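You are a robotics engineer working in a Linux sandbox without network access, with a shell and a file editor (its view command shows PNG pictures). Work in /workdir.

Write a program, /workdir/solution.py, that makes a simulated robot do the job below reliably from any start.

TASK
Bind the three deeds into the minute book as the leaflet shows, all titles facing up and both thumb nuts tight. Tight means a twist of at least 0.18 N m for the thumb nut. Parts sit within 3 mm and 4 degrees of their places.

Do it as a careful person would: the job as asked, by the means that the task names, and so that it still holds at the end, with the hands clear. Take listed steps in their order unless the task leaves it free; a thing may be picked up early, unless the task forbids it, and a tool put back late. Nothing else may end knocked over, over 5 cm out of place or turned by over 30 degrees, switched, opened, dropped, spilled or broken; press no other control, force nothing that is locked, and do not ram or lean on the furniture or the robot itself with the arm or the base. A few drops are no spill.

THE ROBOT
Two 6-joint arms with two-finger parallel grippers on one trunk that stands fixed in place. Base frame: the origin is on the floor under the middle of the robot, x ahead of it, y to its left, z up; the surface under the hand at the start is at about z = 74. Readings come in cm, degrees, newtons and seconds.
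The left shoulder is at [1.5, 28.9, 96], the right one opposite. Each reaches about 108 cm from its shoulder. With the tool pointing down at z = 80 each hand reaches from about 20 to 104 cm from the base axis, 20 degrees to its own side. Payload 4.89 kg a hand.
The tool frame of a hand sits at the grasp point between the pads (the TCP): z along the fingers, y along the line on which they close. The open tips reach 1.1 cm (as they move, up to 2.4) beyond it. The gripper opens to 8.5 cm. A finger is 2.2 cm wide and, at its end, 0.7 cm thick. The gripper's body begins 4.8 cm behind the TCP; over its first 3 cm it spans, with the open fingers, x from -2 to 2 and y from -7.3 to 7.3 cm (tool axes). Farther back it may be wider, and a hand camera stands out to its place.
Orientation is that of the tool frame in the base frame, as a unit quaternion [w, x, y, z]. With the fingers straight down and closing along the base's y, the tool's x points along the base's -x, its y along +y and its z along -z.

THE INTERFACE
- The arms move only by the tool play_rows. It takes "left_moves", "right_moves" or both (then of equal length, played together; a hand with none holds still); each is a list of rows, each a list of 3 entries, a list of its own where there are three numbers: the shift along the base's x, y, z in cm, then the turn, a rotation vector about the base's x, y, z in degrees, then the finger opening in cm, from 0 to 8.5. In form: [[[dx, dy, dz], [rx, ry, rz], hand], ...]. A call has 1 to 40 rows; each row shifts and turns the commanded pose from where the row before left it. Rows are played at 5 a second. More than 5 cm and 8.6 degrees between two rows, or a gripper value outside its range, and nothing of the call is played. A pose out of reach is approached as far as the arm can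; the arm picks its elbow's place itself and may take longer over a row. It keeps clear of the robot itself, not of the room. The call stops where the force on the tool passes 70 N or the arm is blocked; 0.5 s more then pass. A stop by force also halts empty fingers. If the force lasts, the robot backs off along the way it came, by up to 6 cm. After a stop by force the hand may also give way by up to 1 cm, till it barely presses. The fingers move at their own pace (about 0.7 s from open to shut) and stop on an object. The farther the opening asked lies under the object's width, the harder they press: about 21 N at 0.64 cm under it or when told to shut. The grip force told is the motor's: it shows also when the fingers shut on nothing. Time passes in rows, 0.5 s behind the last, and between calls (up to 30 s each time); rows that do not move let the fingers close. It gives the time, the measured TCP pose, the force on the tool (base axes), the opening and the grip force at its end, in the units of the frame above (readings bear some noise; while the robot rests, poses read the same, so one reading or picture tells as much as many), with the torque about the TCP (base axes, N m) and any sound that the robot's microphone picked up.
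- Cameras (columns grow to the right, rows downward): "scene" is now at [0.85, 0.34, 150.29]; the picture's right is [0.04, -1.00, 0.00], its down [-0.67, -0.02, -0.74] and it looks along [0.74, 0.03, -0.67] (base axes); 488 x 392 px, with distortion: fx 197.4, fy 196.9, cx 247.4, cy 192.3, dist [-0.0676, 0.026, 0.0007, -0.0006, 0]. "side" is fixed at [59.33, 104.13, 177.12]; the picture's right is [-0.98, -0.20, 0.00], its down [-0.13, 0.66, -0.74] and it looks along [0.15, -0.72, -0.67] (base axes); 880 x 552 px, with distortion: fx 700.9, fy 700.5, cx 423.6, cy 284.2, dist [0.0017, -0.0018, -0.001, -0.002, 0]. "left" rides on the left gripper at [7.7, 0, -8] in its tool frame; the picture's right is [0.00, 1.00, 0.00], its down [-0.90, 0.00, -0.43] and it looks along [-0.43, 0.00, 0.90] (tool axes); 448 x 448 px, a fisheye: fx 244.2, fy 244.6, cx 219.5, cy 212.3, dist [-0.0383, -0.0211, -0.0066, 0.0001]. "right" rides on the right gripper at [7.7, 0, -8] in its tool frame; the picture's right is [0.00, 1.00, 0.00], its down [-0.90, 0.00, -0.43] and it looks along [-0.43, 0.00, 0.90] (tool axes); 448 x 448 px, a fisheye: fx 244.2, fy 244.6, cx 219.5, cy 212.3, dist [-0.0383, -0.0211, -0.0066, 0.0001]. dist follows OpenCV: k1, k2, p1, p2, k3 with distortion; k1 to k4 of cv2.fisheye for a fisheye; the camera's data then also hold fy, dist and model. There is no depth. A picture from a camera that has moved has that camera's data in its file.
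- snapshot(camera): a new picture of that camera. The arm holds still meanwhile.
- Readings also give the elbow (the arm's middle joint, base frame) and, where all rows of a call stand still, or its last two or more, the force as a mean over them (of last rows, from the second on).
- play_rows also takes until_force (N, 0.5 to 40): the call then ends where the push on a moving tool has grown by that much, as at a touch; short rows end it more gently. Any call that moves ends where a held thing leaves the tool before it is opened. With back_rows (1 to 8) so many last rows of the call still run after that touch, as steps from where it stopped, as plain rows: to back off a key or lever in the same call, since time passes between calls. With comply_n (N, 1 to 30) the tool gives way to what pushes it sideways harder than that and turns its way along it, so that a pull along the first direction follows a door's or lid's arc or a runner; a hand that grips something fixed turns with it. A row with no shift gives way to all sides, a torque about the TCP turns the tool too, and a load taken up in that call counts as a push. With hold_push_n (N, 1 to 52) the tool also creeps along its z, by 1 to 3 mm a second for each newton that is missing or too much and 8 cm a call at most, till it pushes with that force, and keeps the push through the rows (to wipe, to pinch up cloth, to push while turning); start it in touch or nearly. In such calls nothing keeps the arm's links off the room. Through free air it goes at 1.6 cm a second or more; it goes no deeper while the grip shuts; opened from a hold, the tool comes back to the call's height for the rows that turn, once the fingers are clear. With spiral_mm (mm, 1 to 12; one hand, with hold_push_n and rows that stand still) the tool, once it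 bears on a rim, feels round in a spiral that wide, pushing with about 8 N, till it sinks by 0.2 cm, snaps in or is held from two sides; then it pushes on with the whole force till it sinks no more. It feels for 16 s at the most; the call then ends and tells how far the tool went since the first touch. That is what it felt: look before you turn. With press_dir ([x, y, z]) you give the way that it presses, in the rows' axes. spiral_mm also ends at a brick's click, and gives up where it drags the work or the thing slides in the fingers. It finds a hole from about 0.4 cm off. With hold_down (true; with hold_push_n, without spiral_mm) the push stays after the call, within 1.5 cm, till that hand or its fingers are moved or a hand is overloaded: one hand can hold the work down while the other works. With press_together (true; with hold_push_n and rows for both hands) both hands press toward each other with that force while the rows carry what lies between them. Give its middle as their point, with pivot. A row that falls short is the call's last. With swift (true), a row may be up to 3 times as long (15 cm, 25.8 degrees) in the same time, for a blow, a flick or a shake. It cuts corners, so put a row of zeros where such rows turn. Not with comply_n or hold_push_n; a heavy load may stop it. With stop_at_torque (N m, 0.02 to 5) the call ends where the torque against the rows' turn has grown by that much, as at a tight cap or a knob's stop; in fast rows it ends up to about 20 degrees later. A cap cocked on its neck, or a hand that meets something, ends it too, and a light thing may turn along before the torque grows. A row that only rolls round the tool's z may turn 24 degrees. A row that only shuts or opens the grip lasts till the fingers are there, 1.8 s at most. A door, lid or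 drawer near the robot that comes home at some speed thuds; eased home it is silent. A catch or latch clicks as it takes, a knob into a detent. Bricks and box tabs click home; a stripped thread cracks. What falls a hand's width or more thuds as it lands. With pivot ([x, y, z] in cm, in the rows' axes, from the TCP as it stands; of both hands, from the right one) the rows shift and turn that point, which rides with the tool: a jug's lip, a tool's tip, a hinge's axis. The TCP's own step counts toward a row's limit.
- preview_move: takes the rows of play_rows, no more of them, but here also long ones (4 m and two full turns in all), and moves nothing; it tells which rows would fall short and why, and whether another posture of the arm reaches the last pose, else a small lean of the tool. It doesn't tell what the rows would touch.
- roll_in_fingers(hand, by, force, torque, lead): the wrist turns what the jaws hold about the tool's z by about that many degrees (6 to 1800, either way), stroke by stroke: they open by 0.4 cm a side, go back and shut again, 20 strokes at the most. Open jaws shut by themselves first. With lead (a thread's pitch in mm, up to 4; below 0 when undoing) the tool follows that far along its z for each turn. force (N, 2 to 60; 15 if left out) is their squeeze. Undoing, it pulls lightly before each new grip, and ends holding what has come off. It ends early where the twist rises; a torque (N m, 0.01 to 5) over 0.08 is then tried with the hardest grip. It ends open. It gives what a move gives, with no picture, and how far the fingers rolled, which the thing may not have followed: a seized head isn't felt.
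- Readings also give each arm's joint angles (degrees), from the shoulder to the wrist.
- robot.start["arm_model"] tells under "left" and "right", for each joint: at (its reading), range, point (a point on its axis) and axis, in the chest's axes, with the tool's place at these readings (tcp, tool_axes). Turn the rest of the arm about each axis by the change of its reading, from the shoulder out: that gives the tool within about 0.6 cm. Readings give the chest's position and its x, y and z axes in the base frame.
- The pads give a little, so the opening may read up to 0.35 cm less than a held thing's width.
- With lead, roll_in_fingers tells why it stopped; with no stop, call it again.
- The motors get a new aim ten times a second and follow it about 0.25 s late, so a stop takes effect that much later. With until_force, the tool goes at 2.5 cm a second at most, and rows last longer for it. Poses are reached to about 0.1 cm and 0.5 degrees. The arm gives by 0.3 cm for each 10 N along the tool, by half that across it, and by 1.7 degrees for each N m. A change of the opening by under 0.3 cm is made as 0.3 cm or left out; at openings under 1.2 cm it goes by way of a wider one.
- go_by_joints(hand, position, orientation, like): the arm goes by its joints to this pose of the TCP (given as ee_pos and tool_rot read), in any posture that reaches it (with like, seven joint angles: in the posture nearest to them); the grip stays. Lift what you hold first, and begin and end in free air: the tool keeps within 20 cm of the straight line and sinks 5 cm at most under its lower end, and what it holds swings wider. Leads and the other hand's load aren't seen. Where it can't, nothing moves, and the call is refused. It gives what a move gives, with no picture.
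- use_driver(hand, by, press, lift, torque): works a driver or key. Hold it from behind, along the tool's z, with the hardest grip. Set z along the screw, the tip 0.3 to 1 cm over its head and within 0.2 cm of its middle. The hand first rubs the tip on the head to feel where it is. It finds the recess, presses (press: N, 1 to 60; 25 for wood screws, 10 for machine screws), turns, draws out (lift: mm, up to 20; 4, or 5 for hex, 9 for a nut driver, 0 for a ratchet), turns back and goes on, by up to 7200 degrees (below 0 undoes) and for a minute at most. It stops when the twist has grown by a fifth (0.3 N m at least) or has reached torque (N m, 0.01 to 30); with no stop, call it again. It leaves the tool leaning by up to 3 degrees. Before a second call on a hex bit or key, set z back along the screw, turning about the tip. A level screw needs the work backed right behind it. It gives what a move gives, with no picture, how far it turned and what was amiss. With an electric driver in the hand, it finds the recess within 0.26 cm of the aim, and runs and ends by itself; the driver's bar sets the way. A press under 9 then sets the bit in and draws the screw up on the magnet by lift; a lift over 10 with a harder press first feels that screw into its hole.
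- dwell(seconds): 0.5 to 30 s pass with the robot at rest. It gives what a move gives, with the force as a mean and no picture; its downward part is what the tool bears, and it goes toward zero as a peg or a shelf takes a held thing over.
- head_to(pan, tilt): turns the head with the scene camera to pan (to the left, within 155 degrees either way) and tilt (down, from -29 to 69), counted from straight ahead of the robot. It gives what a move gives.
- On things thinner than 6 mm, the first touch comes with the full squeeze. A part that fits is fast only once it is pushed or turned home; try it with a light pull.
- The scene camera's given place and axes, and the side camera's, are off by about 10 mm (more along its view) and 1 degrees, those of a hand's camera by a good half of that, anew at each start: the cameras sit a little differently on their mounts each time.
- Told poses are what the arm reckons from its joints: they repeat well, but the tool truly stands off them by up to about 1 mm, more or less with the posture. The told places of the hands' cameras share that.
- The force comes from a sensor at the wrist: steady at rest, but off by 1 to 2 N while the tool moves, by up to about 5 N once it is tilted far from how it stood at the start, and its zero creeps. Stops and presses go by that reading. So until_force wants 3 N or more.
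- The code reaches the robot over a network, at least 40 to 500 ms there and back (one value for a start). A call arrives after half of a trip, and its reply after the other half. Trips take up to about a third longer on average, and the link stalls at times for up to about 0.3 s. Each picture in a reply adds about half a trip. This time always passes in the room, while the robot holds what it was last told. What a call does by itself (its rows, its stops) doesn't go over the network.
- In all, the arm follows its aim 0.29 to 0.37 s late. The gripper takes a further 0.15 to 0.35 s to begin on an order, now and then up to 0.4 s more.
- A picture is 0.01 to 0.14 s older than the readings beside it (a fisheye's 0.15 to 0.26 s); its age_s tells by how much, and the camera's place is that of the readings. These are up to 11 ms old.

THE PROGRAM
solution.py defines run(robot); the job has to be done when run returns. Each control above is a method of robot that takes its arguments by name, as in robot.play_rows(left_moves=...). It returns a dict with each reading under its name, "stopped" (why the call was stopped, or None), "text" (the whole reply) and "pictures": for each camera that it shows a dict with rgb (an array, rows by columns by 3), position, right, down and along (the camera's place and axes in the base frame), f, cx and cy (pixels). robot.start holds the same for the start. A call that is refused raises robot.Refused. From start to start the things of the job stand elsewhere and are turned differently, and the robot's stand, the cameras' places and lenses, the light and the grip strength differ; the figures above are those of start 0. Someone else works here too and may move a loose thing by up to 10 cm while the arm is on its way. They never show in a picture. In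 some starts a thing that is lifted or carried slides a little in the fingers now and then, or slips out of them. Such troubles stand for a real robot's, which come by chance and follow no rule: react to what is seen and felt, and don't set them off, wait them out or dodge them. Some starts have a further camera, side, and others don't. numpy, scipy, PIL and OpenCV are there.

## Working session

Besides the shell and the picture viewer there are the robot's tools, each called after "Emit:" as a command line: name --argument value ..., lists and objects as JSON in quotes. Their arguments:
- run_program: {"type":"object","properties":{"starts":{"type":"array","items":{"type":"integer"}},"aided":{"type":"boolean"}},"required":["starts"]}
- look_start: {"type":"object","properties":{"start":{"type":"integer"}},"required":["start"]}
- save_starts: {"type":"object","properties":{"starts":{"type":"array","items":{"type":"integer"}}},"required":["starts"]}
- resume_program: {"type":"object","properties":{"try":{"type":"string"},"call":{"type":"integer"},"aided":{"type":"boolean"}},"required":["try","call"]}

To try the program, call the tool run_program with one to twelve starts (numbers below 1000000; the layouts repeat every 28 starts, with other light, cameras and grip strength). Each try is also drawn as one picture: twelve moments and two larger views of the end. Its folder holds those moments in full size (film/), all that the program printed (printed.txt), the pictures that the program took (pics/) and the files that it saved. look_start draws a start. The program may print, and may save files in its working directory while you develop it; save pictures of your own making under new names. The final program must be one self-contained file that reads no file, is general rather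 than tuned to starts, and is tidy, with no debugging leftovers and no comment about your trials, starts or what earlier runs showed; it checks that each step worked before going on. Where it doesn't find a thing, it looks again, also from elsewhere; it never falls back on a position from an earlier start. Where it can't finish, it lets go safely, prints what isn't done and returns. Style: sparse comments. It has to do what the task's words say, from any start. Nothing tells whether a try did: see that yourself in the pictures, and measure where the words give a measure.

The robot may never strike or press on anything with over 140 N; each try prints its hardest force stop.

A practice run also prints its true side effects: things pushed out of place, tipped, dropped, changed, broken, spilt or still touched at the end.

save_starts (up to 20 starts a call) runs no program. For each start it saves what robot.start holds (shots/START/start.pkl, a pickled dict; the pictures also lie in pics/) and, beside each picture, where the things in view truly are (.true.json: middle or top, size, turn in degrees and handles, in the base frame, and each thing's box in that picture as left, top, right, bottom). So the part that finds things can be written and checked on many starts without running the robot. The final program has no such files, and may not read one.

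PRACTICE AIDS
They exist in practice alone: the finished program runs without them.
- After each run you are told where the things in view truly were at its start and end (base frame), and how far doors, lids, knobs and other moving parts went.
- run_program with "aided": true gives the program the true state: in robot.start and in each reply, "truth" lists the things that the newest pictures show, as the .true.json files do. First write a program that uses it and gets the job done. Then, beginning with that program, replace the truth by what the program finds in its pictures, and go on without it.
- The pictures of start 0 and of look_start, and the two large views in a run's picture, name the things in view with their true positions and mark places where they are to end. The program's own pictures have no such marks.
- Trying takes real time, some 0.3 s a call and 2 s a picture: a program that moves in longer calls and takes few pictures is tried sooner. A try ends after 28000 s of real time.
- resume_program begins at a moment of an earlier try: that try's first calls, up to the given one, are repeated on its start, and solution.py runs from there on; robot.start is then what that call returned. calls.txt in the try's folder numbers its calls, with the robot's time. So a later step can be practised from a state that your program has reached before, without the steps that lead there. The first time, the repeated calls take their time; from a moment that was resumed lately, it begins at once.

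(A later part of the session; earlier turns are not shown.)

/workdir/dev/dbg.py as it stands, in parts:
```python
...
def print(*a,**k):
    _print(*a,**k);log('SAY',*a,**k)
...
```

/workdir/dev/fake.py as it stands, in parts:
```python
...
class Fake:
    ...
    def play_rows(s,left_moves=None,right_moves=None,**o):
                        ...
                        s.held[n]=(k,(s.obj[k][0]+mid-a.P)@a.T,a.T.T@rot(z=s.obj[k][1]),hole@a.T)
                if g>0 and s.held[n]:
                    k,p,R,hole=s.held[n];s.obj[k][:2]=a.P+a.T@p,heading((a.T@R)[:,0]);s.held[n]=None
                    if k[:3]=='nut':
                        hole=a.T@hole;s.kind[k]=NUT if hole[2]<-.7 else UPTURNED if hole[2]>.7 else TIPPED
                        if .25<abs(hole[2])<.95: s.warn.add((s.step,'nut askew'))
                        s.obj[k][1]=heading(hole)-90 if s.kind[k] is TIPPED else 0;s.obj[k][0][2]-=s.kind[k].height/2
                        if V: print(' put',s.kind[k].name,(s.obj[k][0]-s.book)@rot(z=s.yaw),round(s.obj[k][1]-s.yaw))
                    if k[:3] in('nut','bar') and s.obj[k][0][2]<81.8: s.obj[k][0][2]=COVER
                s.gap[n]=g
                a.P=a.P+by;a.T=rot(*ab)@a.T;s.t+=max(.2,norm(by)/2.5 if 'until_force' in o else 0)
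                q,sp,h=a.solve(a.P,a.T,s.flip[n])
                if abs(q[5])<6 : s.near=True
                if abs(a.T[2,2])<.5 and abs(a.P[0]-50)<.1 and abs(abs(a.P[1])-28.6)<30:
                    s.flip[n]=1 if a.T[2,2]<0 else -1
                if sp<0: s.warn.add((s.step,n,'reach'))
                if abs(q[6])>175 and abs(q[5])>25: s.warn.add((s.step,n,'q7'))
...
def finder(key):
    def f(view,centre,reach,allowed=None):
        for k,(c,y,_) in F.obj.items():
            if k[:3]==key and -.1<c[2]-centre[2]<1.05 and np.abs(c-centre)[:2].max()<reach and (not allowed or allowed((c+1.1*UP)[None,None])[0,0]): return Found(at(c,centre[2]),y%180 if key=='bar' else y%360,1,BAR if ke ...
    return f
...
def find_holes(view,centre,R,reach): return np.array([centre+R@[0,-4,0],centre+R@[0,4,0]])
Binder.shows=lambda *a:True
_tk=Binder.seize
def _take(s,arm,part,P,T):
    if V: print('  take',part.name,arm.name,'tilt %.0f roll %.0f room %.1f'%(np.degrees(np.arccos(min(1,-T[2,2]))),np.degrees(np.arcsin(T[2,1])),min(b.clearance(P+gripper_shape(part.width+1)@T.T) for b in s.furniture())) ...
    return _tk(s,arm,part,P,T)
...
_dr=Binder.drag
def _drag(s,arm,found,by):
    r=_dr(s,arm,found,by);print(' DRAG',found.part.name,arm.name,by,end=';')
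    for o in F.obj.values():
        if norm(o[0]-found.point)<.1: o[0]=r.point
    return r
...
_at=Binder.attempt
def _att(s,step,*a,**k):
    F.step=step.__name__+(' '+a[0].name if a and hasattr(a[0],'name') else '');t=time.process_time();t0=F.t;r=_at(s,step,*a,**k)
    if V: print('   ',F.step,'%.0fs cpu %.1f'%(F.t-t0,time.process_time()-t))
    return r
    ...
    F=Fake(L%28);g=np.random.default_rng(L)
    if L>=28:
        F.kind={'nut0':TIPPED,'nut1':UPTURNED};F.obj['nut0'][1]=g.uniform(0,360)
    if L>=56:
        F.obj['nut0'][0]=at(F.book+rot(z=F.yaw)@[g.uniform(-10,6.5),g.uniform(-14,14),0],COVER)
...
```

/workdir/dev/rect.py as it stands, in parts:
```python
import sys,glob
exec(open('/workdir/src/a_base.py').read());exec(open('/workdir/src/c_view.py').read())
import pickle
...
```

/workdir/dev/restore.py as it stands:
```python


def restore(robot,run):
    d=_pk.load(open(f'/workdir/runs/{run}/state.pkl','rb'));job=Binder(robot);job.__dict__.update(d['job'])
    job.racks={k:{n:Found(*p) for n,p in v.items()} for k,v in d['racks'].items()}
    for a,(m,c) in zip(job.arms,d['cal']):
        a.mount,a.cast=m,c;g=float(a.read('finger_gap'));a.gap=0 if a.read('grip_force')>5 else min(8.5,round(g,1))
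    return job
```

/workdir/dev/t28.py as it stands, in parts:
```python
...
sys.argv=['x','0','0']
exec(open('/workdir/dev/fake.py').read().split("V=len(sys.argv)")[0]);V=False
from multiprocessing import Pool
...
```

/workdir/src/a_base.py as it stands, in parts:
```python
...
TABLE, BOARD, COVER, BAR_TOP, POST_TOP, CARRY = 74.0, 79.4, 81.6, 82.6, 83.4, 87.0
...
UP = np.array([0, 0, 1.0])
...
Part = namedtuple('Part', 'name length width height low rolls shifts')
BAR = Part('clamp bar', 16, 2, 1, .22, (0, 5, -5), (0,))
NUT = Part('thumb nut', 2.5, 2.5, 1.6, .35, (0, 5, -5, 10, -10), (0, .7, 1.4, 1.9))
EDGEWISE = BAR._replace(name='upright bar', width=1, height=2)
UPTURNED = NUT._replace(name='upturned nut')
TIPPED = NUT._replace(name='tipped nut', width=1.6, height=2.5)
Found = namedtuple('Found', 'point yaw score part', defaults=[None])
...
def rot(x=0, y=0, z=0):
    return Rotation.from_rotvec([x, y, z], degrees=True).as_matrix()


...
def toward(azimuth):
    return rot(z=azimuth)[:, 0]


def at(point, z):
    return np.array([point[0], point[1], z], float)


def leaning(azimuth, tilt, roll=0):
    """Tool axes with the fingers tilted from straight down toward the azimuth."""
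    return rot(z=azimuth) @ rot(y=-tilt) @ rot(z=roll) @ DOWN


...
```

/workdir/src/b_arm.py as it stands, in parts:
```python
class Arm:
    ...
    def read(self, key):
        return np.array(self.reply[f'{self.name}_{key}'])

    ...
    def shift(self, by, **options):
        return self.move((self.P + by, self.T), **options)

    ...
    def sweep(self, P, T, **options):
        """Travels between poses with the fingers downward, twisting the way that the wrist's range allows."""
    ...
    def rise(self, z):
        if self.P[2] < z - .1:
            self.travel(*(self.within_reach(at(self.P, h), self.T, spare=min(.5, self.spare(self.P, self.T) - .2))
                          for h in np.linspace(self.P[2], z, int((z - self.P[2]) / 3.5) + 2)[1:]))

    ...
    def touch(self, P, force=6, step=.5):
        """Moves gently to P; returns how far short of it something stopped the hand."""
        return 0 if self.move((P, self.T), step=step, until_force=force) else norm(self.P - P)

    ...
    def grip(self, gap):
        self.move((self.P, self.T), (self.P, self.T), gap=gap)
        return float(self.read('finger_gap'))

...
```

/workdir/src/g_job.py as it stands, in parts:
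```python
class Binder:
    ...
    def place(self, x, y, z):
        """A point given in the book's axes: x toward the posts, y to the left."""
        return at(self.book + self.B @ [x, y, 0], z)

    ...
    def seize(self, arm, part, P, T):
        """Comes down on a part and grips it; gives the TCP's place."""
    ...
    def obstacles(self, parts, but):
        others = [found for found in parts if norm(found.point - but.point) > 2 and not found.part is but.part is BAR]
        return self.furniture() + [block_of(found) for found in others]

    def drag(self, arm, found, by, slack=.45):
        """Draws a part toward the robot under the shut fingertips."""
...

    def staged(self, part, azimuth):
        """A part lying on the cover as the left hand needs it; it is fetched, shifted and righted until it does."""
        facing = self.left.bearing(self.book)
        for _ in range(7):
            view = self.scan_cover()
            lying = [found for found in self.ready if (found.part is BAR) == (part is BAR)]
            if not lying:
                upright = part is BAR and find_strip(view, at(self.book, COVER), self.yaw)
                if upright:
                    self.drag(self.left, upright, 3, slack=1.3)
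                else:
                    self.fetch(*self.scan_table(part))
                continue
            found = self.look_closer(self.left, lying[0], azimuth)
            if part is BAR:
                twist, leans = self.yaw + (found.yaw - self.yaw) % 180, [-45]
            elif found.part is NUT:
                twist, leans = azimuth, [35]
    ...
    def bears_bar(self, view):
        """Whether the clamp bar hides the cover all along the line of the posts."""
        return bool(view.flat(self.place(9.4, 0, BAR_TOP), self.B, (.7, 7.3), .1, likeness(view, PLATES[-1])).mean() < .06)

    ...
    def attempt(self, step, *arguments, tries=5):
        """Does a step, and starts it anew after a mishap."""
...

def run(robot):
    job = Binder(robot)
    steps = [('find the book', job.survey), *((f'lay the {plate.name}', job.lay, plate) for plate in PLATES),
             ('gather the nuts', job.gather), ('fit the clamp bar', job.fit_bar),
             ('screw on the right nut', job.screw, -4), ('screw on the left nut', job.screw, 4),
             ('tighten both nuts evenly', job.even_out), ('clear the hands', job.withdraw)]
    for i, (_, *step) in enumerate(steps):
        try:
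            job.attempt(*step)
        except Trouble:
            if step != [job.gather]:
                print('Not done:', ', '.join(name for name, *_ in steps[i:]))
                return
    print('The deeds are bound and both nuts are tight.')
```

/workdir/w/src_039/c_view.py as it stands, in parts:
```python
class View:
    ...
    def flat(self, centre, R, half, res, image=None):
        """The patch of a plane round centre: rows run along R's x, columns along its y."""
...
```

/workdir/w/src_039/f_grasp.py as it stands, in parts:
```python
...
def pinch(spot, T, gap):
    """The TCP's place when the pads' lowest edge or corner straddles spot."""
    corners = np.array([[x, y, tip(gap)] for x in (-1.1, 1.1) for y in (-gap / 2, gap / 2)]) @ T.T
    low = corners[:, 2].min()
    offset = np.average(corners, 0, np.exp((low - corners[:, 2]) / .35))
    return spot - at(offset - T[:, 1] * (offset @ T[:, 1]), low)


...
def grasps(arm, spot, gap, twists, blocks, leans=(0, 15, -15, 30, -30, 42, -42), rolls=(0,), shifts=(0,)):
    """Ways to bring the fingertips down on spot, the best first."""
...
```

```bash
cd /workdir && sed -i 's/likeness(view, PLATES\[-1\])).mean() < .06)/likeness(view, PLATES[-1])).mean() < .12)/' src/g_job.py && python3 - <<'E'
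s=open('dev/fake.py').read()
s=s.replace("Binder.shows=lambda *a:True","Binder.shows=lambda *a:True\nBinder.bears_bar=lambda *a:False\nfind_strip=lambda *a:None\n_sk=Binder.stroke;Binder.stroke=lambda *a:(_sk(*a)[0],.25)")
open('dev/fake.py','w').write(s)
open('dev/e30.py','w').write(open('dev/restore.py').read()+'''
def run(robot):
    job=restore(robot,'039_start317')
    for step in ((job.fit_bar,),(job.screw,-4),(job.screw,4),(job.even_out,),(job.withdraw,)):
        job.attempt(*step,tries=3)
'''+open('dev/audit2.py').read())
E
python3 dev/fake.py 0 9 5 40 > w/fake.txt 2>&1; cut -c1-200 w/fake.txt; dev/build.sh dev/e30.py
```

```text
== layout 0 2 nuts
The deeds are bound and both nuts are tight.
t 845 calls 464 pics 48 []
== layout 9 2 nuts
 DRAG clamp bar left 1.5;The deeds are bound and both nuts are tight.
t 858 calls 469 pics 50 []
== layout 5 2 nuts
The deeds are bound and both nuts are tight.
t 842 calls 467 pics 48 []
== layout 40 2 nuts
The deeds are bound and both nuts are tight.
t 931 calls 506 pics 56 []
1288 solution.py
```

Emit:
resume_program --try "039_start317" --call 233 --aided true

```text
start 317: the program crashed; ended at 803 s after 89 calls; force stops 0; side effects: none; picture: runs/040_start317/film.png
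truly, at the start (base frame, cm): yellow punched deed middle [77.5, -14.2, 85.5], turned -16.0 degrees; green punched deed middle [91.5, 54.7, 85.5], turned 165.0 degrees; blue punched deed middle [80.0, -5.6, 85.5], turned -16.0 degrees; red book cover middle [93.9, 63.4, 86.0], turned 165.0 degrees; clamp bar middle [68.5, 19.9, 74.5], turned 95.0 degrees; thumb nut middle [66.7, 6.6, 74.8], turned 17.0 degrees; thumb nut middle [88.6, 4.4, 74.8], turned 20.0 degrees; deed holder middle [78.8, -9.9, 77.0], turned -106.0 degrees
truly, at the end (base frame, cm): yellow punched deed middle [84.0, 25.1, 79.7], turned -91.0 degrees; green punched deed middle [84.1, 25.1, 80.3], turned -91.0 degrees; blue punched deed middle [84.0, 25.1, 80.9], turned -91.0 degrees; red book cover middle [84.0, 25.1, 81.4], turned -91.0 degrees; clamp bar middle [85.7, 25.1, 82.6], turned 92.0 degrees; thumb nut middle [83.2, 28.6, 82.4], turned 29.0 degrees; thumb nut middle [83.5, 21.5, 82.4], turned -56.0 degrees
the clamp bar is not where it was seen; trying again
no clamp bar was found; trying again
the clamp bar is not where it was seen; no more tries
Traceback (most recent call last):
  File "solution.py", line 1285, in run
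    _run(robot);print('END',[(t['name'][:6],t['centre']) for t in TRUTH.values() if t['name'].split()[0] in('yellow','green','blue','red','clamp')])
    ~~~~^^^^^^^
  File "solution.py", line 1241, in run
    job.attempt(*step,tries=3)
    ~~~~~~~~~~~^^^^^^^^^^^^^^^
  File "solution.py", line 1183, in attempt
    raise Trouble
<run_path>.Trouble
```

```bash
cd /workdir && sed -E 's/yellow punched.*(clamp bar)/\1/; s/back board.*//' runs/040_start317/log.txt | cut -c1-220 | head -80
```

```text
STEP fit_bar t=522
  t=525 l [ 83.87  25.03 105.17] dP [ 0.03 -0.05 -0.05] dR [0.2 0.3 0.5] F [0.2, -0.7, 0.9] M [0.07, 0.07, 0.01] g 8.53 0.1
LOOK v000 left | clamp bar [92.5, 25.1, 82.6] y89.0 t90.0 z[81.6, 83.6]; thumb nut [84.2, 28.6, 82.4] y32.0 t0.0 z[81.6, 83.2]; thumb nut [84.1, 21.5, 82.4] y-55.0 t0.0 z[81.6, 83.2]; 
FIND find_nut Found(point=([84.13, 28.63, 81.6 ]), yaw=0, score=np.float32(1.0), part=thumb nut) 0.2s
FIND find_nut Found(point=([84.01, 21.51, 81.6 ]), yaw=0, score=np.float32(0.9999679), part=thumb nut) 0.2s
FIND find_bar None 0.7s
STEP thread_bar t=525
STEP staged clamp bar 88.8630052342551 t=525
  t=527 l [ 83.87  25.03 105.24] dP [ 0.03 -0.05  0.02] dR [0.1 0.1 0.5] F [0.2, 0.2, 1.2] M [-0.03, 0.07, -0.01] g 8.53 0.0
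LOOK v001 left | clamp bar [92.5, 25.1, 82.6] y89.0 t90.0 z[81.6, 83.6]; thumb nut [84.2, 28.6, 82.4] y32.0 t0.0 z[81.6, 83.2]; thumb nut [84.1, 21.5, 82.4] y-55.0 t0.0 z[81.6, 83.2]; 
FIND find_nut Found(point=([84.13, 28.71, 81.6 ]), yaw=0, score=np.float32(1.0), part=thumb nut) 0.2s
FIND find_nut Found(point=([83.97, 21.59, 81.6 ]), yaw=0, score=np.float32(0.99231213), part=thumb nut) 0.2s
FIND find_bar None 0.7s
FIND find_strip Found(point=([92.25, 25.31, 81.6 ]), yaw=(88.8630052342551), score=(0.8897263427783075), part=upright bar) 0.7s
STEP drag left upright bar 3 t=527
  t=531 l [92.26 25.3  89.57] dP [ 0.01 -0.01  0.07] dR [0.5 0.1 0.3] F [0.0, 0.0, 1.1] M [-0.01, 0.0, -0.01] g 0.0 16.8
  t=532 l [92.26 25.29 87.98] dP [ 0.01 -0.02  0.08] dR [ 0.5 -0.   0.3] F [0.0, 0.5, 1.2] M [-0.08, 0.0, 0.0] g 0.0 16.9
  t=534 l [92.21 25.3  85.99] dP [0. 0. 0.] dR [0. 0. 0.] F [0.1, -0.4, 1.4] M [0.06, 0.04, 0.0] g 0.0 16.7 NOTOK q [ 2 63  0 34 97 90  2] stopped in row 6 (left hand): the force on the tool changed by as much as was ask
  t=536 l [89.31 25.3  85.99] dP [ 0.1  -0.06  0.1 ] dR [-0.1 -0.2 -0.2] F [1.5, -0.8, 2.5] M [0.09, -0.02, 0.01] g 0.0 10.9
  t=538 l [89.27 25.32 89.45] dP [ 0.06 -0.04 -0.05] dR [-0.1 -0.  -0.2] F [-0.1, 0.4, 0.4] M [-0.06, -0.02, -0.02] g 0.0 16.8
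  t=539 l [ 83.85  25.14 105.22] dP [ 0.01  0.06 -0.  ] dR [-0.2 -0.2 -0.2] F [0.4, -0.4, 0.1] M [0.07, 0.08, 0.0] g 8.47 0.1
LOOK v002 left | clamp bar [89.8, 25.1, 82.6] y91.0 t90.0 z[81.6, 83.6]; thumb nut [84.2, 28.6, 82.4] y32.0 t0.0 z[81.6, 83.2]; thumb nut [84.1, 21.5, 82.4] y-55.0 t0.0 z[81.6, 83.2]; 
FIND find_nut Found(point=([83.97, 21.55, 81.6 ]), yaw=0, score=np.float32(1.0), part=thumb nut) 0.2s
FIND find_nut Found(point=([84.13, 28.71, 81.6 ]), yaw=0, score=np.float32(1.0), part=thumb nut) 0.2s
FIND find_bar None 0.6s
FIND find_strip Found(point=([89.45, 25.25, 81.6 ]), yaw=(90.8630052342551), score=(0.8858368933859126), part=upright bar) 0.6s
STEP drag left upright bar 3 t=539
  t=543 l [89.53 25.2  89.57] dP [ 0.08 -0.05  0.07] dR [ 0.  -0.1 -0.2] F [-0.6, 0.3, 0.7] M [-0.06, -0.07, 0.0] g 0.0 16.7
  t=544 l [89.49 25.2  87.9 ] dP [ 0.04 -0.05  0.  ] dR [ 0.  -0.1 -0.2] F [0.2, -0.3, 0.7] M [0.03, 0.04, 0.01] g 0.0 17.1
  t=546 l [89.49 25.25 85.99] dP [0. 0. 0.] dR [0. 0. 0.] F [-1.0, -0.3, 4.1] M [0.04, 0.07, 0.01] g 0.0 13.9 NOTOK q [  2  58   0  45 103  90   1] stopped in row 6 (left hand): the force on the tool changed by as much a
  t=548 l [86.58 25.26 85.99] dP [ 0.09 -0.05  0.1 ] dR [-0.  -0.2 -0.1] F [1.9, -0.4, 2.8] M [0.03, -0.01, -0.01] g 0.0 11.2
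  t=549 l [86.51 25.28 89.49] dP [ 0.02 -0.03 -0.01] dR [ 0.  -0.1 -0.1] F [0.1, -0.6, 0.0] M [0.06, 0.01, -0.01] g 0.0 17.2
  t=551 l [ 83.87  25.09 105.19] dP [ 0.03  0.01 -0.03] dR [-0.3  0.3 -0.2] F [0.2, -0.8, 0.0] M [0.12, 0.04, 0.01] g 8.53 0.0
LOOK v003 left | clamp bar [87.0, 25.1, 82.6] y92.0 t90.0 z[81.6, 83.6]; thumb nut [84.2, 28.6, 82.4] y32.0 t0.0 z[81.6, 83.2]; thumb nut [84.1, 21.5, 82.4] y-55.0 t0.0 z[81.6, 83.2]; 
FIND find_nut Found(point=([84.09, 28.67, 81.6 ]), yaw=0, score=np.float32(1.0), part=thumb nut) 0.2s
FIND find_nut Found(point=([83.93, 21.55, 81.6 ]), yaw=0, score=np.float32(0.99180436), part=thumb nut) 0.2s
FIND find_bar None 0.7s
FIND find_strip Found(point=([86.54, 25.71, 81.6 ]), yaw=(90.8630052342551), score=(0.7555125594355158), part=upright bar) 0.7s
STEP drag left upright bar 3 t=551
  t=555 l [86.6  25.72 89.51] dP [0.06 0.01 0.01] dR [ 0.   0.  -0.1] F [0.2, 0.0, 0.5] M [0.0, 0.02, -0.01] g 0.0 16.3
  t=556 l [86.56 25.71 87.91] dP [ 0.02 -0.    0.01] dR [-0.  -0.1 -0.1] F [-0.5, -0.1, 1.2] M [0.03, -0.07, 0.0] g 0.0 16.6
  t=558 l [86.55 25.69 86.  ] dP [0. 0. 0.] dR [0. 0. 0.] F [-1.2, -0.2, 2.6] M [0.01, 0.0, 0.0] g 0.0 11.4 NOTOK q [  2  52   0  55 108  90   1] stopped in row 6 (left hand): the force on the tool changed by as much as 
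  t=560 l [83.57 25.74 85.97] dP [ 0.02 -0.01  0.07] dR [-0.  -0.2 -0.1] F [0.5, -0.9, 3.0] M [0.09, -0.02, -0.02] g 0.0 17.1
  t=562 l [83.54 25.76 89.54] dP [-0.01  0.01  0.04] dR [-0.  -0.1 -0.1] F [0.4, -0.3, 0.1] M [0.04, 0.05, -0.02] g 0.0 15.4
  t=563 l [ 83.83  25.1  105.22] dP [-0.01  0.02 -0.  ] dR [-0.1  0.1  0.1] F [0.2, -0.7, 0.3] M [0.09, 0.03, -0.01] g 8.53 0.0
LOOK v004 left | clamp bar [85.7, 25.1, 82.6] y92.0 t90.0 z[81.6, 83.6]; thumb nut [83.2, 28.6, 82.4] y29.0 t0.0 z[81.6, 83.2]; thumb nut [83.5, 21.5, 82.4] y-56.0 t0.0 z[81.6, 83.2]; 
FIND find_nut Found(point=([83.13, 28.71, 81.6 ]), yaw=0, score=np.float32(1.0), part=thumb nut) 0.2s
FIND find_nut Found(point=([83.45, 21.63, 81.6 ]), yaw=0, score=np.float32(1.0), part=thumb nut) 0.2s
FIND find_bar None 0.6s
FIND find_strip None 0.6s
  t=567 l [ 75.46  45.26 114.36] dP [-0.04  0.01 -0.  ] dR [-0.3  0.1 -0.1] F [0.1, -0.5, 0.1] M [0.06, 0.01, 0.0] g 8.53 0.1
LOOK v005 left | clamp bar [85.7, 25.1, 82.6] y92.0 t90.0 z[81.6, 83.6]; thumb nut [83.2, 28.6, 82.4] y29.0 t0.0 z[81.6, 83.2]; thumb nut [83.5, 21.5, 82.4] y-56.0 t0.0 z[81.6, 83.2]; 
FIND find_bar None 6.1s
  t=576 l [ 54.95  50.03 111.98] dP [-0.05  0.03 -0.02] dR [-0.1 -0.3  0.2] F [-0.2, 0.0, 0.8] M [0.0, -0.01, -0.02] g 8.53 0.1
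  t=580 r [ 72.7    3.43 114.69] dP [ 0.01  0.03 -0.05] dR [-0.2  0.1  0. ] F [-0.2, -0.3, 1.3] M [0.05, -0.02, 0.01] g 8.53 0.1
LOOK v006 right | clamp bar [85.7, 25.1, 82.6] y92.0 t90.0 z[81.6, 83.6]; thumb nut [83.2, 28.6, 82.4] y29.0 t0.0 z[81.6, 83.2]; thumb nut [83.5, 21.5, 82.4] y-56.0 t0.0 z[81.6, 83.2]; 
FIND find_bar None 6.5s
  t=590 r [ 54.96 -50.04 112.  ] dP [-0.04 -0.04 -0.  ] dR [-0.1 -0.2  0.2] F [-0.1, 0.5, 0.7] M [-0.07, -0.02, -0.01] g 8.53 0.1
  t=593 l [ 83.51  64.73 110.09] dP [-0.08 -0.03  0.09] dR [-0.3  0.2  0.4] F [0.2, 0.0, 0.4] M [0.01, 0.03, -0.01] g 8.53 0.0
LOOK v007 left | clamp bar [85.7, 25.1, 82.6] y92.0 t90.0 z[81.6, 83.6]; thumb nut [83.2, 28.6, 82.4] y29.0 t0.0 z[81.6, 83.2]; thumb nut [83.5, 21.5, 82.4] y-56.0 t0.0 z[81.6, 83.2];
FIND find_bar None 6.5s
  t=604 l [ 55.1   50.   111.96] dP [ 0.1  -0.   -0.04] dR [-0.3  0.2  0.2] F [0.3, -0.7, 0.1] M [0.09, 0.04, 0.0] g 8.53 0.0
  t=607 r [ 82.95 -14.92 110.01] dP [ 0.   -0.01  0.01] dR [-0.1  0.4  0.2] F [0.4, 0.4, 0.9] M [-0.05, 0.06, 0.01] g 8.53 0.1
LOOK v008 right | clamp bar [85.7, 25.1, 82.6] y92.0 t90.0 z[81.6, 83.6]; thumb nut [83.2, 28.6, 82.4] y29.0 t0.0 z[81.6, 83.2]; thumb nut [83.5, 21.5, 82.4] y-56.0 t0.0 z[81.6, 83.2];
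FIND find_bar None 6.6s
  t=617 r [ 54.95 -50.06 112.05] dP [-0.05 -0.06  0.05] dR [-0.   0.   0.2] F [-0.3, 0.2, 0.8] M [-0.02, -0.06, 0.01] g 8.53 0.1
  t=620 l [ 69.69  25.45 104.42] dP [ 0.04  0.09 -0.01] dR [-0.3  0.  -0.1] F [0.0, -1.1, 1.0] M [0.14, 0.06, 0.04] g 8.53 0.1
LOOK v009 left | clamp bar [85.7, 25.1, 82.6] y92.0 t90.0 z[81.6, 83.6]; thumb nut [83.2, 28.6, 82.4] y29.0 t0.0 z[81.6, 83.2]; thumb nut [83.5, 21.5, 82.4] y-56.0 t0.0 z[81.6, 83.2]; 
FIND find_bar Found(point=([72.65, -6.33, 74.  ]), yaw=(141.0), score=(0.27771247976514113), part=clamp bar) 6.1s
FIND find_nut None 0.0s
FIND find_bar None 0.9s
STEP fetch clamp bar t=620
  t=631 l [ 77.78 -10.51  89.94] dP [-0.05  0.08 -0.06] dR [-0.1  0.   0.2] F [0.0, 0.2, 0.5] M [-0.04, -0.01, 0.0] g 2.95 0.2
LOOK v010 left | clamp bar [85.7, 25.1, 82.6] y92.0 t90.0 z[81.6, 83.6]; thumb nut [83.2, 28.6, 82.4] y29.0 t0.0 z[81.6, 83.2]; thumb nut [83.5, 21.5, 82.4] y-56.0 t0.0 z[81.6, 83.2]; 
FIND find_bar None 0.1s
SAY the clamp bar is not where it was seen; trying again
  t=634 l [ 75.02  -8.51 104.03] dP [0.01 0.01 0.03] dR [-0.1 -0.1  0.3] F [0.1, -0.2, 0.4] M [0.02, 0.01, -0.01] g 2.95 0.1
  t=638 l [ 55.02  50.05 111.99] dP [ 0.02  0.05 -0.01] dR [-0.3 -0.2 -0.2] F [0.4, -0.4, 0.5] M [0.05, 0.06, 0.0] g 2.95 0.0
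STEP fit_bar t=638
  t=641 l [ 83.84  24.99 105.14] dP [ 0.   -0.09 -0.08] dR [-0.2  0.5  0.2] F [0.8, -0.8, 0.0] M [0.1, 0.11, 0.01] g 8.53 0.0
```

```bash
cd /workdir && python3 - <<'E'
def sub(f,a,b):
    s=open(f).read();assert s.count(a)==1,(f,a);open(f,'w').write(s.replace(a,b))
g='src/g_job.py'
sub('src/a_base.py',"EDGEWISE = BAR._replace(name='upright bar', width=1, height=2)\n","")
sub('src/a_base.py',"NUT = Part(","EDGEWISE = Part('upright bar', 16, 1, 2, 1.1, (0, 8, -8, 16, -16), (0, 1, 2))\nNUT = Part(")
sub(g,"self.drag(self.left, upright, 3, slack=1.3)","self.topple(upright)")
sub(g,"    def staged(self",'''    def topple(self, found):
        """Draws the upright bar away from the posts, or else sets it down at a slant so that it falls flat."""
        arm = self.left
        ways = grasps(arm, found.point + found.part.low * UP, 2, [found.yaw], self.obstacles(self.ready, found),
                      (0, -15, -30), found.part.rolls, found.part.shifts)
        if not ways or (found.point - self.book) @ self.B[:, 0] > 7:
            self.drag(arm, found, 3, slack=1.3)
            return
        self.seize(arm, found.part, ways[0].P, ways[0].T)
        T = self.B @ rot(y=-40) @ leaning(90, ways[0].lean)
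        P = pinch(self.place(-5, 0, COVER), T, 1)
        arm.rise(CARRY + 2.5)
        arm.sweep(at(P, CARRY + 2.5), T, step=2)
        arm.touch(P, force=4, step=.25)
        arm.grip(2.2)
        arm.shift(-3 * T[:, 2], step=.5)

    def staged(self''')
s=open('dev/fake.py').read()
s=s.replace("find_strip=lambda *a:None","find_strip=lambda *a:Found(F.obj['bar'][0],F.obj['bar'][1],1,EDGEWISE) if F.obj['bar'][2]==1 else None")
s=s.replace("if k[:3]==key and -.1","if k[:3]==key and _!=1 and -.1")
s=s.replace("                    if k[:3] in('nut','bar') and s.obj[k][0][2]<81.8","                    if k=='bar' and s.obj[k][2]==1: s.obj[k][2]=2;s.obj[k][0]=at(s.obj[k][0]-1.5*toward(s.yaw),COVER);print(' TOPPLED',(s.obj[k][0]-s.book)@rot(z=s.yaw),end=';')\n                    if k[:3] in('nut','bar') and s.obj[k][0][2]<81.8")
s=s.replace("def _drag(s,arm,found,by):\n    r=_dr(s,arm,found,by)","def _drag(s,arm,found,by,**k):\n    r=_dr(s,arm,found,by,**k)")
s=s.replace("def _att(s,step,*a,**k):\n","def _att(s,step,*a,**k):\n    if step.__name__=='fit_bar' and L>=84: F.obj['bar']=[s.place(8.4,g.uniform(-1.5,1.5),COVER),s.yaw+90,1]\n")
s=s.replace("    if L>=28:","    if 84>L>=28:").replace("    if L>=56:","    if 84>L>=56:")
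open('dev/fake.py','w').write(s)
E
(python3 dev/fake.py $(seq 84 97) > w/fa.txt 2>&1 & python3 dev/fake.py $(seq 98 111) > w/fb.txt 2>&1; wait); cat w/fa.txt w/fb.txt | paste - - - | cut -c1-260; dev/build.sh dev/e30.py
```

```text
== layout 84 2 nuts	 DRAG upright bar left 3; TOPPLED [-5.8  0.1  2.2];The deeds are bound and both nuts are tight.	t 840 calls 466 pics 47 []
== layout 85 2 nuts	 DRAG upright bar left 3; TOPPLED [-5.8  0.1  2.2];The deeds are bound and both nuts are tight.	t 836 calls 466 pics 47 []
== layout 86 2 nuts	 DRAG upright bar left 3; TOPPLED [-5.8  0.   2.2];The deeds are bound and both nuts are tight.	t 825 calls 462 pics 46 []
== layout 87 2 nuts	 DRAG upright bar left 3; TOPPLED [-5.8  0.   2.2];The deeds are bound and both nuts are tight.	t 833 calls 465 pics 47 []
== layout 88 2 nuts	 DRAG upright bar left 3; TOPPLED [-5.8  0.1  2.2];The deeds are bound and both nuts are tight.	t 836 calls 465 pics 47 []
== layout 89 2 nuts	 DRAG upright bar left 3; TOPPLED [-5.8  0.   2.2];The deeds are bound and both nuts are tight.	t 847 calls 472 pics 47 []
== layout 90 2 nuts	 DRAG upright bar left 3; TOPPLED [-5.8 -0.   2.2];The deeds are bound and both nuts are tight.	t 834 calls 465 pics 47 []
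== layout 91 2 nuts	 DRAG upright bar left 3; TOPPLED [-5.8  0.   2.2];The deeds are bound and both nuts are tight.	t 838 calls 465 pics 47 []
== layout 92 2 nuts	 DRAG upright bar left 3; TOPPLED [-5.8  0.   2.2];The deeds are bound and both nuts are tight.	t 849 calls 472 pics 47 []
== layout 93 2 nuts	 DRAG upright bar left 3; TOPPLED [-5.7  0.1  2.2];The deeds are bound and both nuts are tight.	t 849 calls 468 pics 48 []
== layout 94 2 nuts	 DRAG upright bar left 3; TOPPLED [-5.8  0.   2.2];The deeds are bound and both nuts are tight.	t 835 calls 465 pics 47 []
== layout 95 2 nuts	 DRAG upright bar left 3; TOPPLED [-5.9 -0.   2.2];The deeds are bound and both nuts are tight.	t 842 calls 466 pics 47 []
== layout 96 2 nuts	 DRAG upright bar left 3; TOPPLED [-5.8  0.1  2.2];The deeds are bound and both nuts are tight.	t 826 calls 462 pics 46 []
== layout 97 2 nuts	 DRAG upright bar left 3; TOPPLED [-5.7  0.1  2.2];The deeds are bound and both nuts are tight.	t 835 calls 465 pics 47 []
== layout 98 2 nuts	 DRAG upright bar left 3; TOPPLED [-5.7  0.1  2.2];The deeds are bound and both nuts are tight.	t 839 calls 466 pics 47 []
== layout 99 2 nuts	 DRAG upright bar left 3; TOPPLED [-5.8  0.   2.2];The deeds are bound and both nuts are tight.	t 850 calls 469 pics 48 []
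== layout 100 2 nuts	 DRAG upright bar left 3; TOPPLED [-5.8  0.1  2.2];The deeds are bound and both nuts are tight.	t 834 calls 465 pics 47 []
== layout 101 2 nuts	 DRAG upright bar left 3; TOPPLED [-5.7  0.1  2.2];The deeds are bound and both nuts are tight.	t 835 calls 465 pics 46 []
== layout 102 2 nuts	 DRAG upright bar left 3; TOPPLED [-5.7  0.1  2.2];The deeds are bound and both nuts are tight.	t 852 calls 472 pics 47 []
== layout 103 2 nuts	 DRAG upright bar left 3; TOPPLED [-5.8 -0.   2.2];The deeds are bound and both nuts are tight.	t 835 calls 465 pics 47 []
== layout 104 2 nuts	 DRAG upright bar left 3; TOPPLED [-5.7  0.1  2.2];The deeds are bound and both nuts are tight.	t 839 calls 466 pics 47 []
== layout 105 2 nuts	 DRAG upright bar left 3; TOPPLED [-5.7  0.1  2.2];The deeds are bound and both nuts are tight.	t 834 calls 465 pics 47 []
== layout 106 2 nuts	 DRAG upright bar left 3; TOPPLED [-5.7  0.1  2.2];The deeds are bound and both nuts are tight.	t 828 calls 463 pics 46 []
== layout 107 2 nuts	 DRAG upright bar left 3; TOPPLED [-5.7  0.1  2.2];The deeds are bound and both nuts are tight.	t 831 calls 465 pics 47 []
== layout 108 2 nuts	 DRAG upright bar left 3; TOPPLED [-5.7  0.1  2.2];The deeds are bound and both nuts are tight.	t 840 calls 467 pics 47 []
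== layout 109 2 nuts	 DRAG upright bar left 3; TOPPLED [-5.9 -0.   2.2];The deeds are bound and both nuts are tight.	t 839 calls 466 pics 47 []
== layout 110 2 nuts	 DRAG upright bar left 3; TOPPLED [-5.7  0.1  2.2];The deeds are bound and both nuts are tight.	t 826 calls 462 pics 46 []
== layout 111 2 nuts	 DRAG upright bar left 3; TOPPLED [-5.8  0.1  2.2];The deeds are bound and both nuts are tight.	t 828 calls 462 pics 46 []
1305 solution.py
```

Emit:
resume_program --try "039_start317" --call 233 --aided true

```text
start 317: the program ran to its end; ended at 2311 s after 1223 calls; force stops 0; side effects: none; picture: runs/041_start317/film.png
truly, at the start (base frame, cm): yellow punched deed middle [77.5, -14.2, 85.5], turned -16.0 degrees; green punched deed middle [91.5, 54.7, 85.5], turned 165.0 degrees; blue punched deed middle [80.0, -5.6, 85.5], turned -16.0 degrees; red book cover middle [93.9, 63.4, 86.0], turned 165.0 degrees; clamp bar middle [68.5, 19.9, 74.5], turned 95.0 degrees; thumb nut middle [66.7, 6.6, 74.8], turned 17.0 degrees; thumb nut middle [88.6, 4.4, 74.8], turned 20.0 degrees; deed holder middle [78.8, -9.9, 77.0], turned -106.0 degrees
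truly, at the end (base frame, cm): yellow punched deed middle [84.0, 25.1, 79.7], turned -91.0 degrees; green punched deed middle [84.1, 25.1, 80.3], turned -91.0 degrees; blue punched deed middle [84.0, 25.1, 80.9], turned -91.0 degrees; red book cover middle [84.0, 25.1, 81.4], turned -91.0 degrees; clamp bar middle [93.3, 25.0, 82.1], turned 89.0 degrees; thumb nut middle [93.3, 28.9, 83.4], turned 23.0 degrees; thumb nut middle [93.1, 20.9, 83.4], turned -81.0 degrees; back board middle [84.0, 25.1, 81.2], turned -91.0 degrees; leaflet middle [112.7, 20.2, 87.3], turned -98.0 degrees; deed holder middle [92.7, 59.1, 77.0], turned -105.0 degrees; deed holder middle [78.8, -9.9, 77.0], turned -106.0 degrees
END [('yellow', [84.0, 25.1, 79.7]), ('green ', [84.1, 25.1, 80.3]), ('blue p', [84.0, 25.1, 80.9]), ('red bo', [84.0, 25.1, 81.4]), ('clamp ', [93.3, 25.0, 82.1])]
AUDIT -4 [('undone', -1)] [-1]0.10 0.12 0.15 [-1]0.11 0.15 0.11 [-1]0.06 0.01 0.06 [-1]0.04 0.13 0.08 [-1]0.14 0.10 0.15 [-1]0.21 0.17 0.19 [-1]0.14 0.13 0.12 [-1]0.04 0.11 0.02 [-1]0.07 0.08 0.06
AUDIT 4 [('undone', -84)] [-43]0.03 0.02 0.00 [-34]-0.01 0.04 0.03 [-24]0.03 -0.00 0.05 [-15]0.01 0.07 0.14 [-7]0.15 0.18 0.14 [-6]0.20 0.17 0.11 [-6]0.06 0.08 0.08 [-6]0.11 0.09 0.11 [-6]0.23 0.24
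```

```bash
cd /workdir && sed -E 's/yellow punched.*(clamp bar)/\1/; s/back board.*//' runs/041_start317/log.txt | cut -c1-180 | sed -n 18,42p; grep -E "STROKE|WRUNG|STEP screw|SAY the thumb" runs/041_start317/log.txt | cut -c1-100;  n=$(grep -n "STROKE" runs/041_start317/log.txt | sed -n 4p | cut -d: -f1); sed -n "$((n-31)),$((n))p" runs/041_start317/log.txt | cut -c1-200
```

```text
  t=534 l [92.12 24.89 85.99] dP [0. 0. 0.] dR [0. 0. 0.] F [-0.1, -0.4, 1.8] M [0.05, 0.02, 0.01] g 0.0 16.6 NOTOK q [ 3 63  0 34 97 90  2] stopped in row 6 (left hand): the force
  t=536 l [89.2  24.96 86.  ] dP [0.08 0.01 0.11] dR [-0.3 -0.1 -0.2] F [1.5, -0.8, 3.6] M [0.03, 0.02, 0.0] g 0.0 11.2
  t=537 l [89.15 24.94 89.5 ] dP [ 0.03 -0.01  0.  ] dR [-0.2 -0.  -0.2] F [-0.1, -0.3, -0.1] M [0.04, -0.01, -0.02] g 0.0 16.6
  t=539 l [ 83.92  25.12 105.19] dP [ 0.08  0.04 -0.03] dR [-0.   0.  -0.2] F [0.6, -0.5, -0.5] M [0.06, 0.08, -0.01] g 8.47 0.0
LOOK v002 left | clamp bar [89.6, 25.1, 82.6] y91.0 t90.0 z[81.6, 83.6]; thumb nut [84.2, 28.6, 82.4] y32.0 t0.0 z[81.6, 83.2]; thumb nut [84.1, 21.5, 82.4] y-55.0 t0.0 z[81.6, 83.
FIND find_nut Found(point=([84.09, 28.71, 81.6 ]), yaw=0, score=np.float32(1.0), part=thumb nut) 0.2s
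FIND find_nut Found(point=([83.97, 21.59, 81.6 ]), yaw=0, score=np.float32(0.9954658), part=thumb nut) 0.2s
FIND find_bar None 0.6s
FIND find_strip Found(point=([89.25, 24.95, 81.6 ]), yaw=(90.8630052342551), score=(0.9045397399169972), part=upright bar) 0.6s
STEP seize left upright bar t=539
  t=544 l [89.28 24.9  89.53] dP [ 0.03 -0.05  0.03] dR [ 0.1  0.  -0.4] F [0.1, 0.1, 0.8] M [-0.03, 0.02, -0.01] g 2.05 0.2
  t=545 l [89.29 24.94 87.53] dP [ 0.04 -0.01 -0.  ] dR [ 0.1  0.  -0.4] F [0.1, -0.2, 1.3] M [0.03, 0.02, 0.0] g 2.05 0.0
  t=547 l [89.32 24.91 84.97] dP [ 0.07 -0.04 -0.06] dR [ 0.1  0.  -0.4] F [0.4, 0.3, 0.7] M [-0.05, 0.06, 0.01] g 2.05 0.1
  t=548 l [89.32 24.91 84.96] dP [ 0.07 -0.04 -0.07] dR [0.1 0.  0.1] F [0.0, 0.4, 1.3] M [-0.04, 0.03, 0.02] g 1.0 20.7
  t=550 l [89.32 24.92 89.45] dP [ 0.07 -0.03 -0.05] dR [0.  0.1 0.1] F [0.1, 0.0, -0.6] M [0.0, 0.01, -0.01] g 1.0 21.2
  t=552 l [77.51 25.19 89.48] dP [-0.02 -0.01 -0.02] dR [ 0.1 -0.2 -0.1] F [0.0, -1.7, 0.5] M [0.16, 0.19, 0.17] g 1.0 20.6
  t=557 l [77.6  25.17 84.48] dP [0. 0. 0.] dR [0. 0. 0.] F [-0.2, -1.9, 0.9] M [0.17, 0.06, 0.2] g 1.0 20.2 NOTOK q [  3  39   0 106 186  91  92] stopped in row 23 (left hand): th
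  t=558 l [77.61 25.17 84.5 ] dP [0.01 0.   0.02] dR [-0.  -0.1 -0.1] F [-0.1, -1.9, 1.5] M [0.17, 0.04, 0.2] g 2.2 0.1
  t=560 l [75.64 25.22 86.75] dP [-0.03  0.01 -0.03] dR [0. 0. 0.] F [-0.4, -2.1, 0.8] M [0.21, 0.07, 0.19] g 2.25 0.2
  t=561 l [75.65 25.22 89.51] dP [-0.02  0.01  0.01] dR [0. 0. 0.] F [-0.6, -2.7, 0.7] M [0.26, 0.05, 0.24] g 2.25 0.0
  t=565 l [ 83.78  25.1  105.22] dP [-0.06  0.02 -0.  ] dR [-0.1 -0.2 -0.1] F [0.1, -0.9, 0.5] M [0.12, 0.03, 0.01] g 8.53 0.2
LOOK v003 left | clamp bar [78.5, 25.4, 82.1] y89.0 t180.0 z[81.6, 82.6]; thumb nut [84.2, 28.6, 82.4] y32.0 t0.0 z[81.6, 83.2]; thumb nut [84.1, 21.5, 82.4] y-55.0 t0.0 z[81.6, 83
FIND find_nut Found(point=([84.09, 28.67, 81.6 ]), yaw=0, score=np.float32(1.0), part=thumb nut) 0.2s
FIND find_nut Found(point=([84.01, 21.55, 81.6 ]), yaw=0, score=np.float32(0.9907686), part=thumb nut) 0.2s
FIND find_bar Found(point=([78.31, 25.38, 81.6 ]), yaw=(89.5), score=(1.4794368582073347), part=clamp bar) 0.7s
STEP screw -4 t=608
STROKE [93.13 20.9  83.4 ] 0.05 (172.0, [93.1, 20.9, 83.9])
STROKE [93.19 20.91 83.4 ] 0.1 (-34.0, [93.2, 20.9, 83.4])
STROKE [93.18 20.82 83.4 ] 0.21 (-60.0, [93.2, 20.9, 83.4])
WRUNG (-63.0, [93.2, 20.8, 83.4])
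STEP screw 4 t=841
STROKE [93.36 28.84 83.4 ] 0.08 (-96.0, [93.3, 28.8, 83.9])
STROKE [93.4  28.86 83.4 ] 0.16 (28.0, [93.4, 28.9, 83.4])
WRUNG (26.0, [93.4, 28.9, 83.4])
STROKE [93.39 28.88 83.4 ] 0.2 (25.0, [93.4, 28.9, 83.4])
WRUNG (24.0, [93.4, 28.9, 83.4])
STROKE [93.36 28.91 83.4 ] 0.18 (24.0, [93.3, 28.9, 83.4])
WRUNG (23.0, [93.3, 28.9, 83.4])
STROKE [93.33 28.96 83.4 ] 0.22 (22.0, [93.3, 29.0, 83.4])
WRUNG (22.0, [93.3, 28.9, 83.4])
STEP screw -4 t=1199
STROKE [93.17 20.92 83.4 ] 0.21 (-69.0, [93.2, 20.9, 83.4])
WRUNG (-71.0, [93.2, 20.9, 83.4])
STROKE [93.16 20.9  83.4 ] 0.2 (-71.0, [93.2, 20.9, 83.4])
WRUNG (-72.0, [93.2, 20.9, 83.4])
STROKE [93.14 20.9  83.4 ] 0.18 (-73.0, [93.2, 20.9, 83.4])
WRUNG (-74.0, [93.2, 20.9, 83.4])
STROKE [93.13 20.92 83.4 ] 0.19 (-74.0, [93.2, 20.9, 83.4])
WRUNG (-75.0, [93.2, 20.9, 83.4])
STROKE [93.14 20.92 83.4 ] 0.21 (-75.0, [93.2, 20.9, 83.4])
WRUNG (-76.0, [93.2, 20.9, 83.4])
STROKE [93.16 20.91 83.4 ] 0.19 (-77.0, [93.2, 20.9, 83.4])
WRUNG (-77.0, [93.2, 20.9, 83.4])
STROKE [93.16 20.9  83.4 ] 0.2 (-78.0, [93.2, 20.9, 83.4])
WRUNG (-78.0, [93.2, 20.9, 83.4])
STROKE [93.17 20.9  83.4 ] 0.22 (-79.0, [93.2, 20.9, 83.4])
WRUNG (-79.0, [93.2, 20.9, 83.4])
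STEP screw 4 t=1675
STROKE [93.33 28.92 83.4 ] 0.2 (21.0, [93.3, 28.9, 83.4])
WRUNG (20.0, [93.3, 28.9, 83.4])
STROKE [93.31 28.93 83.4 ] 0.21 (19.0, [93.3, 28.9, 83.4])
WRUNG (18.0, [93.3, 28.9, 83.4])
STEP screw -4 t=1798
STROKE [93.15 20.91 83.4 ] 0.2 (-79.0, [93.1, 20.9, 83.4])
WRUNG (-80.0, [93.1, 20.9, 83.4])
STROKE [93.13 20.95 83.4 ] 0.18 (-80.0, [93.1, 20.9, 83.4])
WRUNG (-80.0, [93.1, 20.9, 83.4])
STROKE [93.15 20.91 83.4 ] 0.18 (-81.0, [93.1, 20.9, 83.4])
WRUNG (-81.0, [93.1, 20.9, 83.4])
STROKE [93.12 20.91 83.4 ] 0.21 (-82.0, [93.1, 20.9, 83.4])
WRUNG (-82.0, [93.1, 20.9, 83.4])
STEP screw 4 t=2040
STROKE [93.33 28.92 83.4 ] 0.22 (18.0, [93.3, 28.9, 83.4])
WRUNG (17.0, [93.3, 28.9, 83.4])
  t=881 l [92.97 29.14 86.03] dP [ 0.   -0.01  0.  ] dR [-0.2 -0.1 -0.2] F [-1.9, -2.1, -4.2] M [0.22, -0.05, 0.19] g 2.48 20.8
  t=883 l [92.97 29.15 86.04] dP [ 0.   -0.    0.01] dR [-0.2 -0.1 -0.2] F [-0.5, -3.3, -1.1] M [0.3, -0.12, 0.24] g 3.35 0.0
  t=885 l [92.97 29.21 86.05] dP [-0.05 -0.    0.02] dR [-0.1 -0.2  0.2] F [0.3, -1.4, -1.4] M [0.06, -0.05, 0.06] g 4.05 0.0
  t=886 l [92.96 29.19 86.06] dP [-0.01  0.04  0.03] dR [-0.2 -0.1 -0.2] F [0.2, -1.9, -1.1] M [0.14, -0.04, 0.12] g 4.05 0.1
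  t=887 l [92.91 29.12 86.04] dP [-0.02  0.04  0.01] dR [ 0.1  0.  -0.1] F [-0.3, -1.5, -0.9] M [0.13, -0.09, 0.13] g 4.05 0.0
  t=888 l [92.88 29.02 86.06] dP [-0.02  0.01  0.03] dR [-0.1 -0.  -0.1] F [0.1, -1.9, -0.5] M [0.18, 0.0, 0.15] g 4.05 0.0
  t=889 l [92.87 28.93 86.08] dP [-0.01 -0.    0.05] dR [-0.1 -0.  -0.2] F [0.0, -1.7, -0.1] M [0.18, 0.03, 0.14] g 4.05 0.0
  t=890 l [92.82 28.84 86.08] dP [-0.06 -0.01  0.05] dR [0.2 0.2 0.1] F [0.2, -2.0, 0.4] M [0.22, 0.1, 0.18] g 4.05 0.0
  t=892 l [92.85 28.74 85.99] dP [-0.04 -0.03 -0.04] dR [ 0.1  0.2 -0. ] F [-0.5, -1.7, 1.4] M [0.16, 0.1, 0.13] g 4.05 0.0
  t=893 l [92.93 28.66 86.  ] dP [ 0.01 -0.03 -0.03] dR [-0.1  0.  -0.2] F [-1.0, -1.6, 1.2] M [0.16, 0.04, 0.09] g 4.05 0.1
  t=894 l [92.95 28.64 85.98] dP [-0.01  0.02 -0.05] dR [0.2 0.2 0.1] F [-0.5, -1.5, 1.9] M [0.09, 0.13, 0.08] g 4.05 0.1
  t=895 l [92.96 28.64 85.39] dP [0.03 0.01 0.03] dR [0.3 0.2 0. ] F [-1.0, -1.7, 2.5] M [0.08, 0.12, 0.09] g 4.05 0.1
  t=897 l [92.97 28.6  85.41] dP [ 0.04 -0.03  0.05] dR [0.1 0.2 0.1] F [0.5, -3.8, 3.1] M [0.04, 0.16, 0.09] g 2.48 20.5
  t=898 l [92.97 28.6  85.41] dP [0.02 0.01 0.05] dR [0.1 0.2 0.1] F [0.1, -4.0, 3.0] M [0.07, 0.1, 0.08] g 2.48 21.1
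  t=898 l [92.95 28.64 85.4 ] dP [0.02 0.01 0.04] dR [0.1 0.1 0.1] F [-0.9, -2.9, 1.9] M [0.11, 0.02, 0.1] g 2.48 20.7
  t=899 l [92.93 28.67 85.4 ] dP [ 0.02 -0.    0.04] dR [ 0.2 -0.  -0.1] F [-1.1, -1.3, 1.5] M [0.13, 0.06, 0.12] g 2.48 20.7
  t=900 l [92.93 28.72 85.38] dP [0.03 0.01 0.02] dR [ 0.2 -0.  -0.1] F [-0.1, -2.4, 1.4] M [0.16, 0.11, 0.17] g 2.48 20.9
  t=901 l [92.92 28.76 85.38] dP [0.03 0.01 0.02] dR [ 0.2 -0.1  0.1] F [-0.3, -1.9, 0.9] M [0.17, 0.04, 0.15] g 2.48 20.6
  t=902 l [92.9  28.79 85.39] dP [ 0.02 -0.    0.03] dR [ 0.2 -0.1 -0. ] F [-1.7, -2.8, 0.5] M [0.25, -0.04, 0.21] g 2.48 21.0
  t=903 l [92.9  28.82 85.39] dP [ 0.02 -0.01  0.03] dR [ 0.3 -0.  -0.1] F [-0.4, -2.4, 0.5] M [0.26, 0.03, 0.22] g 2.48 21.0
  t=904 l [92.9  28.86 85.37] dP [ 0.02 -0.01  0.01] dR [ 0.1 -0.1 -0. ] F [0.1, -2.8, 0.6] M [0.24, 0.01, 0.2] g 2.48 21.0
  t=905 l [92.9  28.9  85.37] dP [ 0.02 -0.01  0.01] dR [ 0.2 -0.  -0.1] F [-0.1, -2.8, 0.2] M [0.3, 0.03, 0.25] g 2.48 21.1
  t=906 l [92.91 28.94 85.36] dP [ 0.02 -0.01  0.  ] dR [ 0.2 -0.1 -0. ] F [-0.6, -2.3, 0.5] M [0.24, -0.02, 0.21] g 2.48 21.1
  t=907 l [92.92 28.98 85.36] dP [ 0.02 -0.01  0.  ] dR [ 0.2 -0.2 -0.1] F [0.2, -3.4, 0.1] M [0.31, 0.02, 0.22] g 2.48 21.0
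  t=908 l [92.94 29.   85.38] dP [ 0.03 -0.03  0.02] dR [ 0.1 -0.1 -0.2] F [-0.3, -2.4, -0.1] M [0.29, 0.01, 0.23] g 2.48 21.0
  t=909 l [92.95 29.04 85.38] dP [ 0.02 -0.03  0.02] dR [ 0.1 -0.1  0.1] F [-0.6, -3.3, -0.2] M [0.23, 0.0, 0.18] g 2.48 20.7
  t=910 l [92.96 29.11 85.36] dP [0.01 0.   0.  ] dR [ 0.1 -0.2  0. ] F [-0.3, -2.2, -1.0] M [0.16, -0.1, 0.18] g 2.48 21.2
  t=911 l [92.99 29.14 85.36] dP [0.02 0.   0.  ] dR [ 0.2 -0.1 -0. ] F [0.4, -2.3, -0.7] M [0.15, -0.07, 0.15] g 2.48 20.8
  t=912 l [93.02 29.15 85.35] dP [ 0.02 -0.02 -0.01] dR [ 0.2 -0.1 -0.2] F [-0.2, -2.9, -0.7] M [0.19, -0.04, 0.14] g 2.48 21.3
  t=913 l [93.05 29.18 85.35] dP [ 0.02 -0.02 -0.01] dR [ 0.1 -0.1 -0. ] F [0.0, -2.0, -0.8] M [0.15, -0.05, 0.12] g 2.48 20.6
  t=914 l [93.05 29.18 85.35] dP [ 0.02 -0.02 -0.01] dR [ 0.1 -0.1 -0. ] F [-0.1, -2.5, -1.5] M [0.17, -0.1, 0.15] g 3.33 0.0
STROKE [93.36 28.84 83.4 ] 0.08 (-96.0, [93.3, 28.8, 83.9])
```

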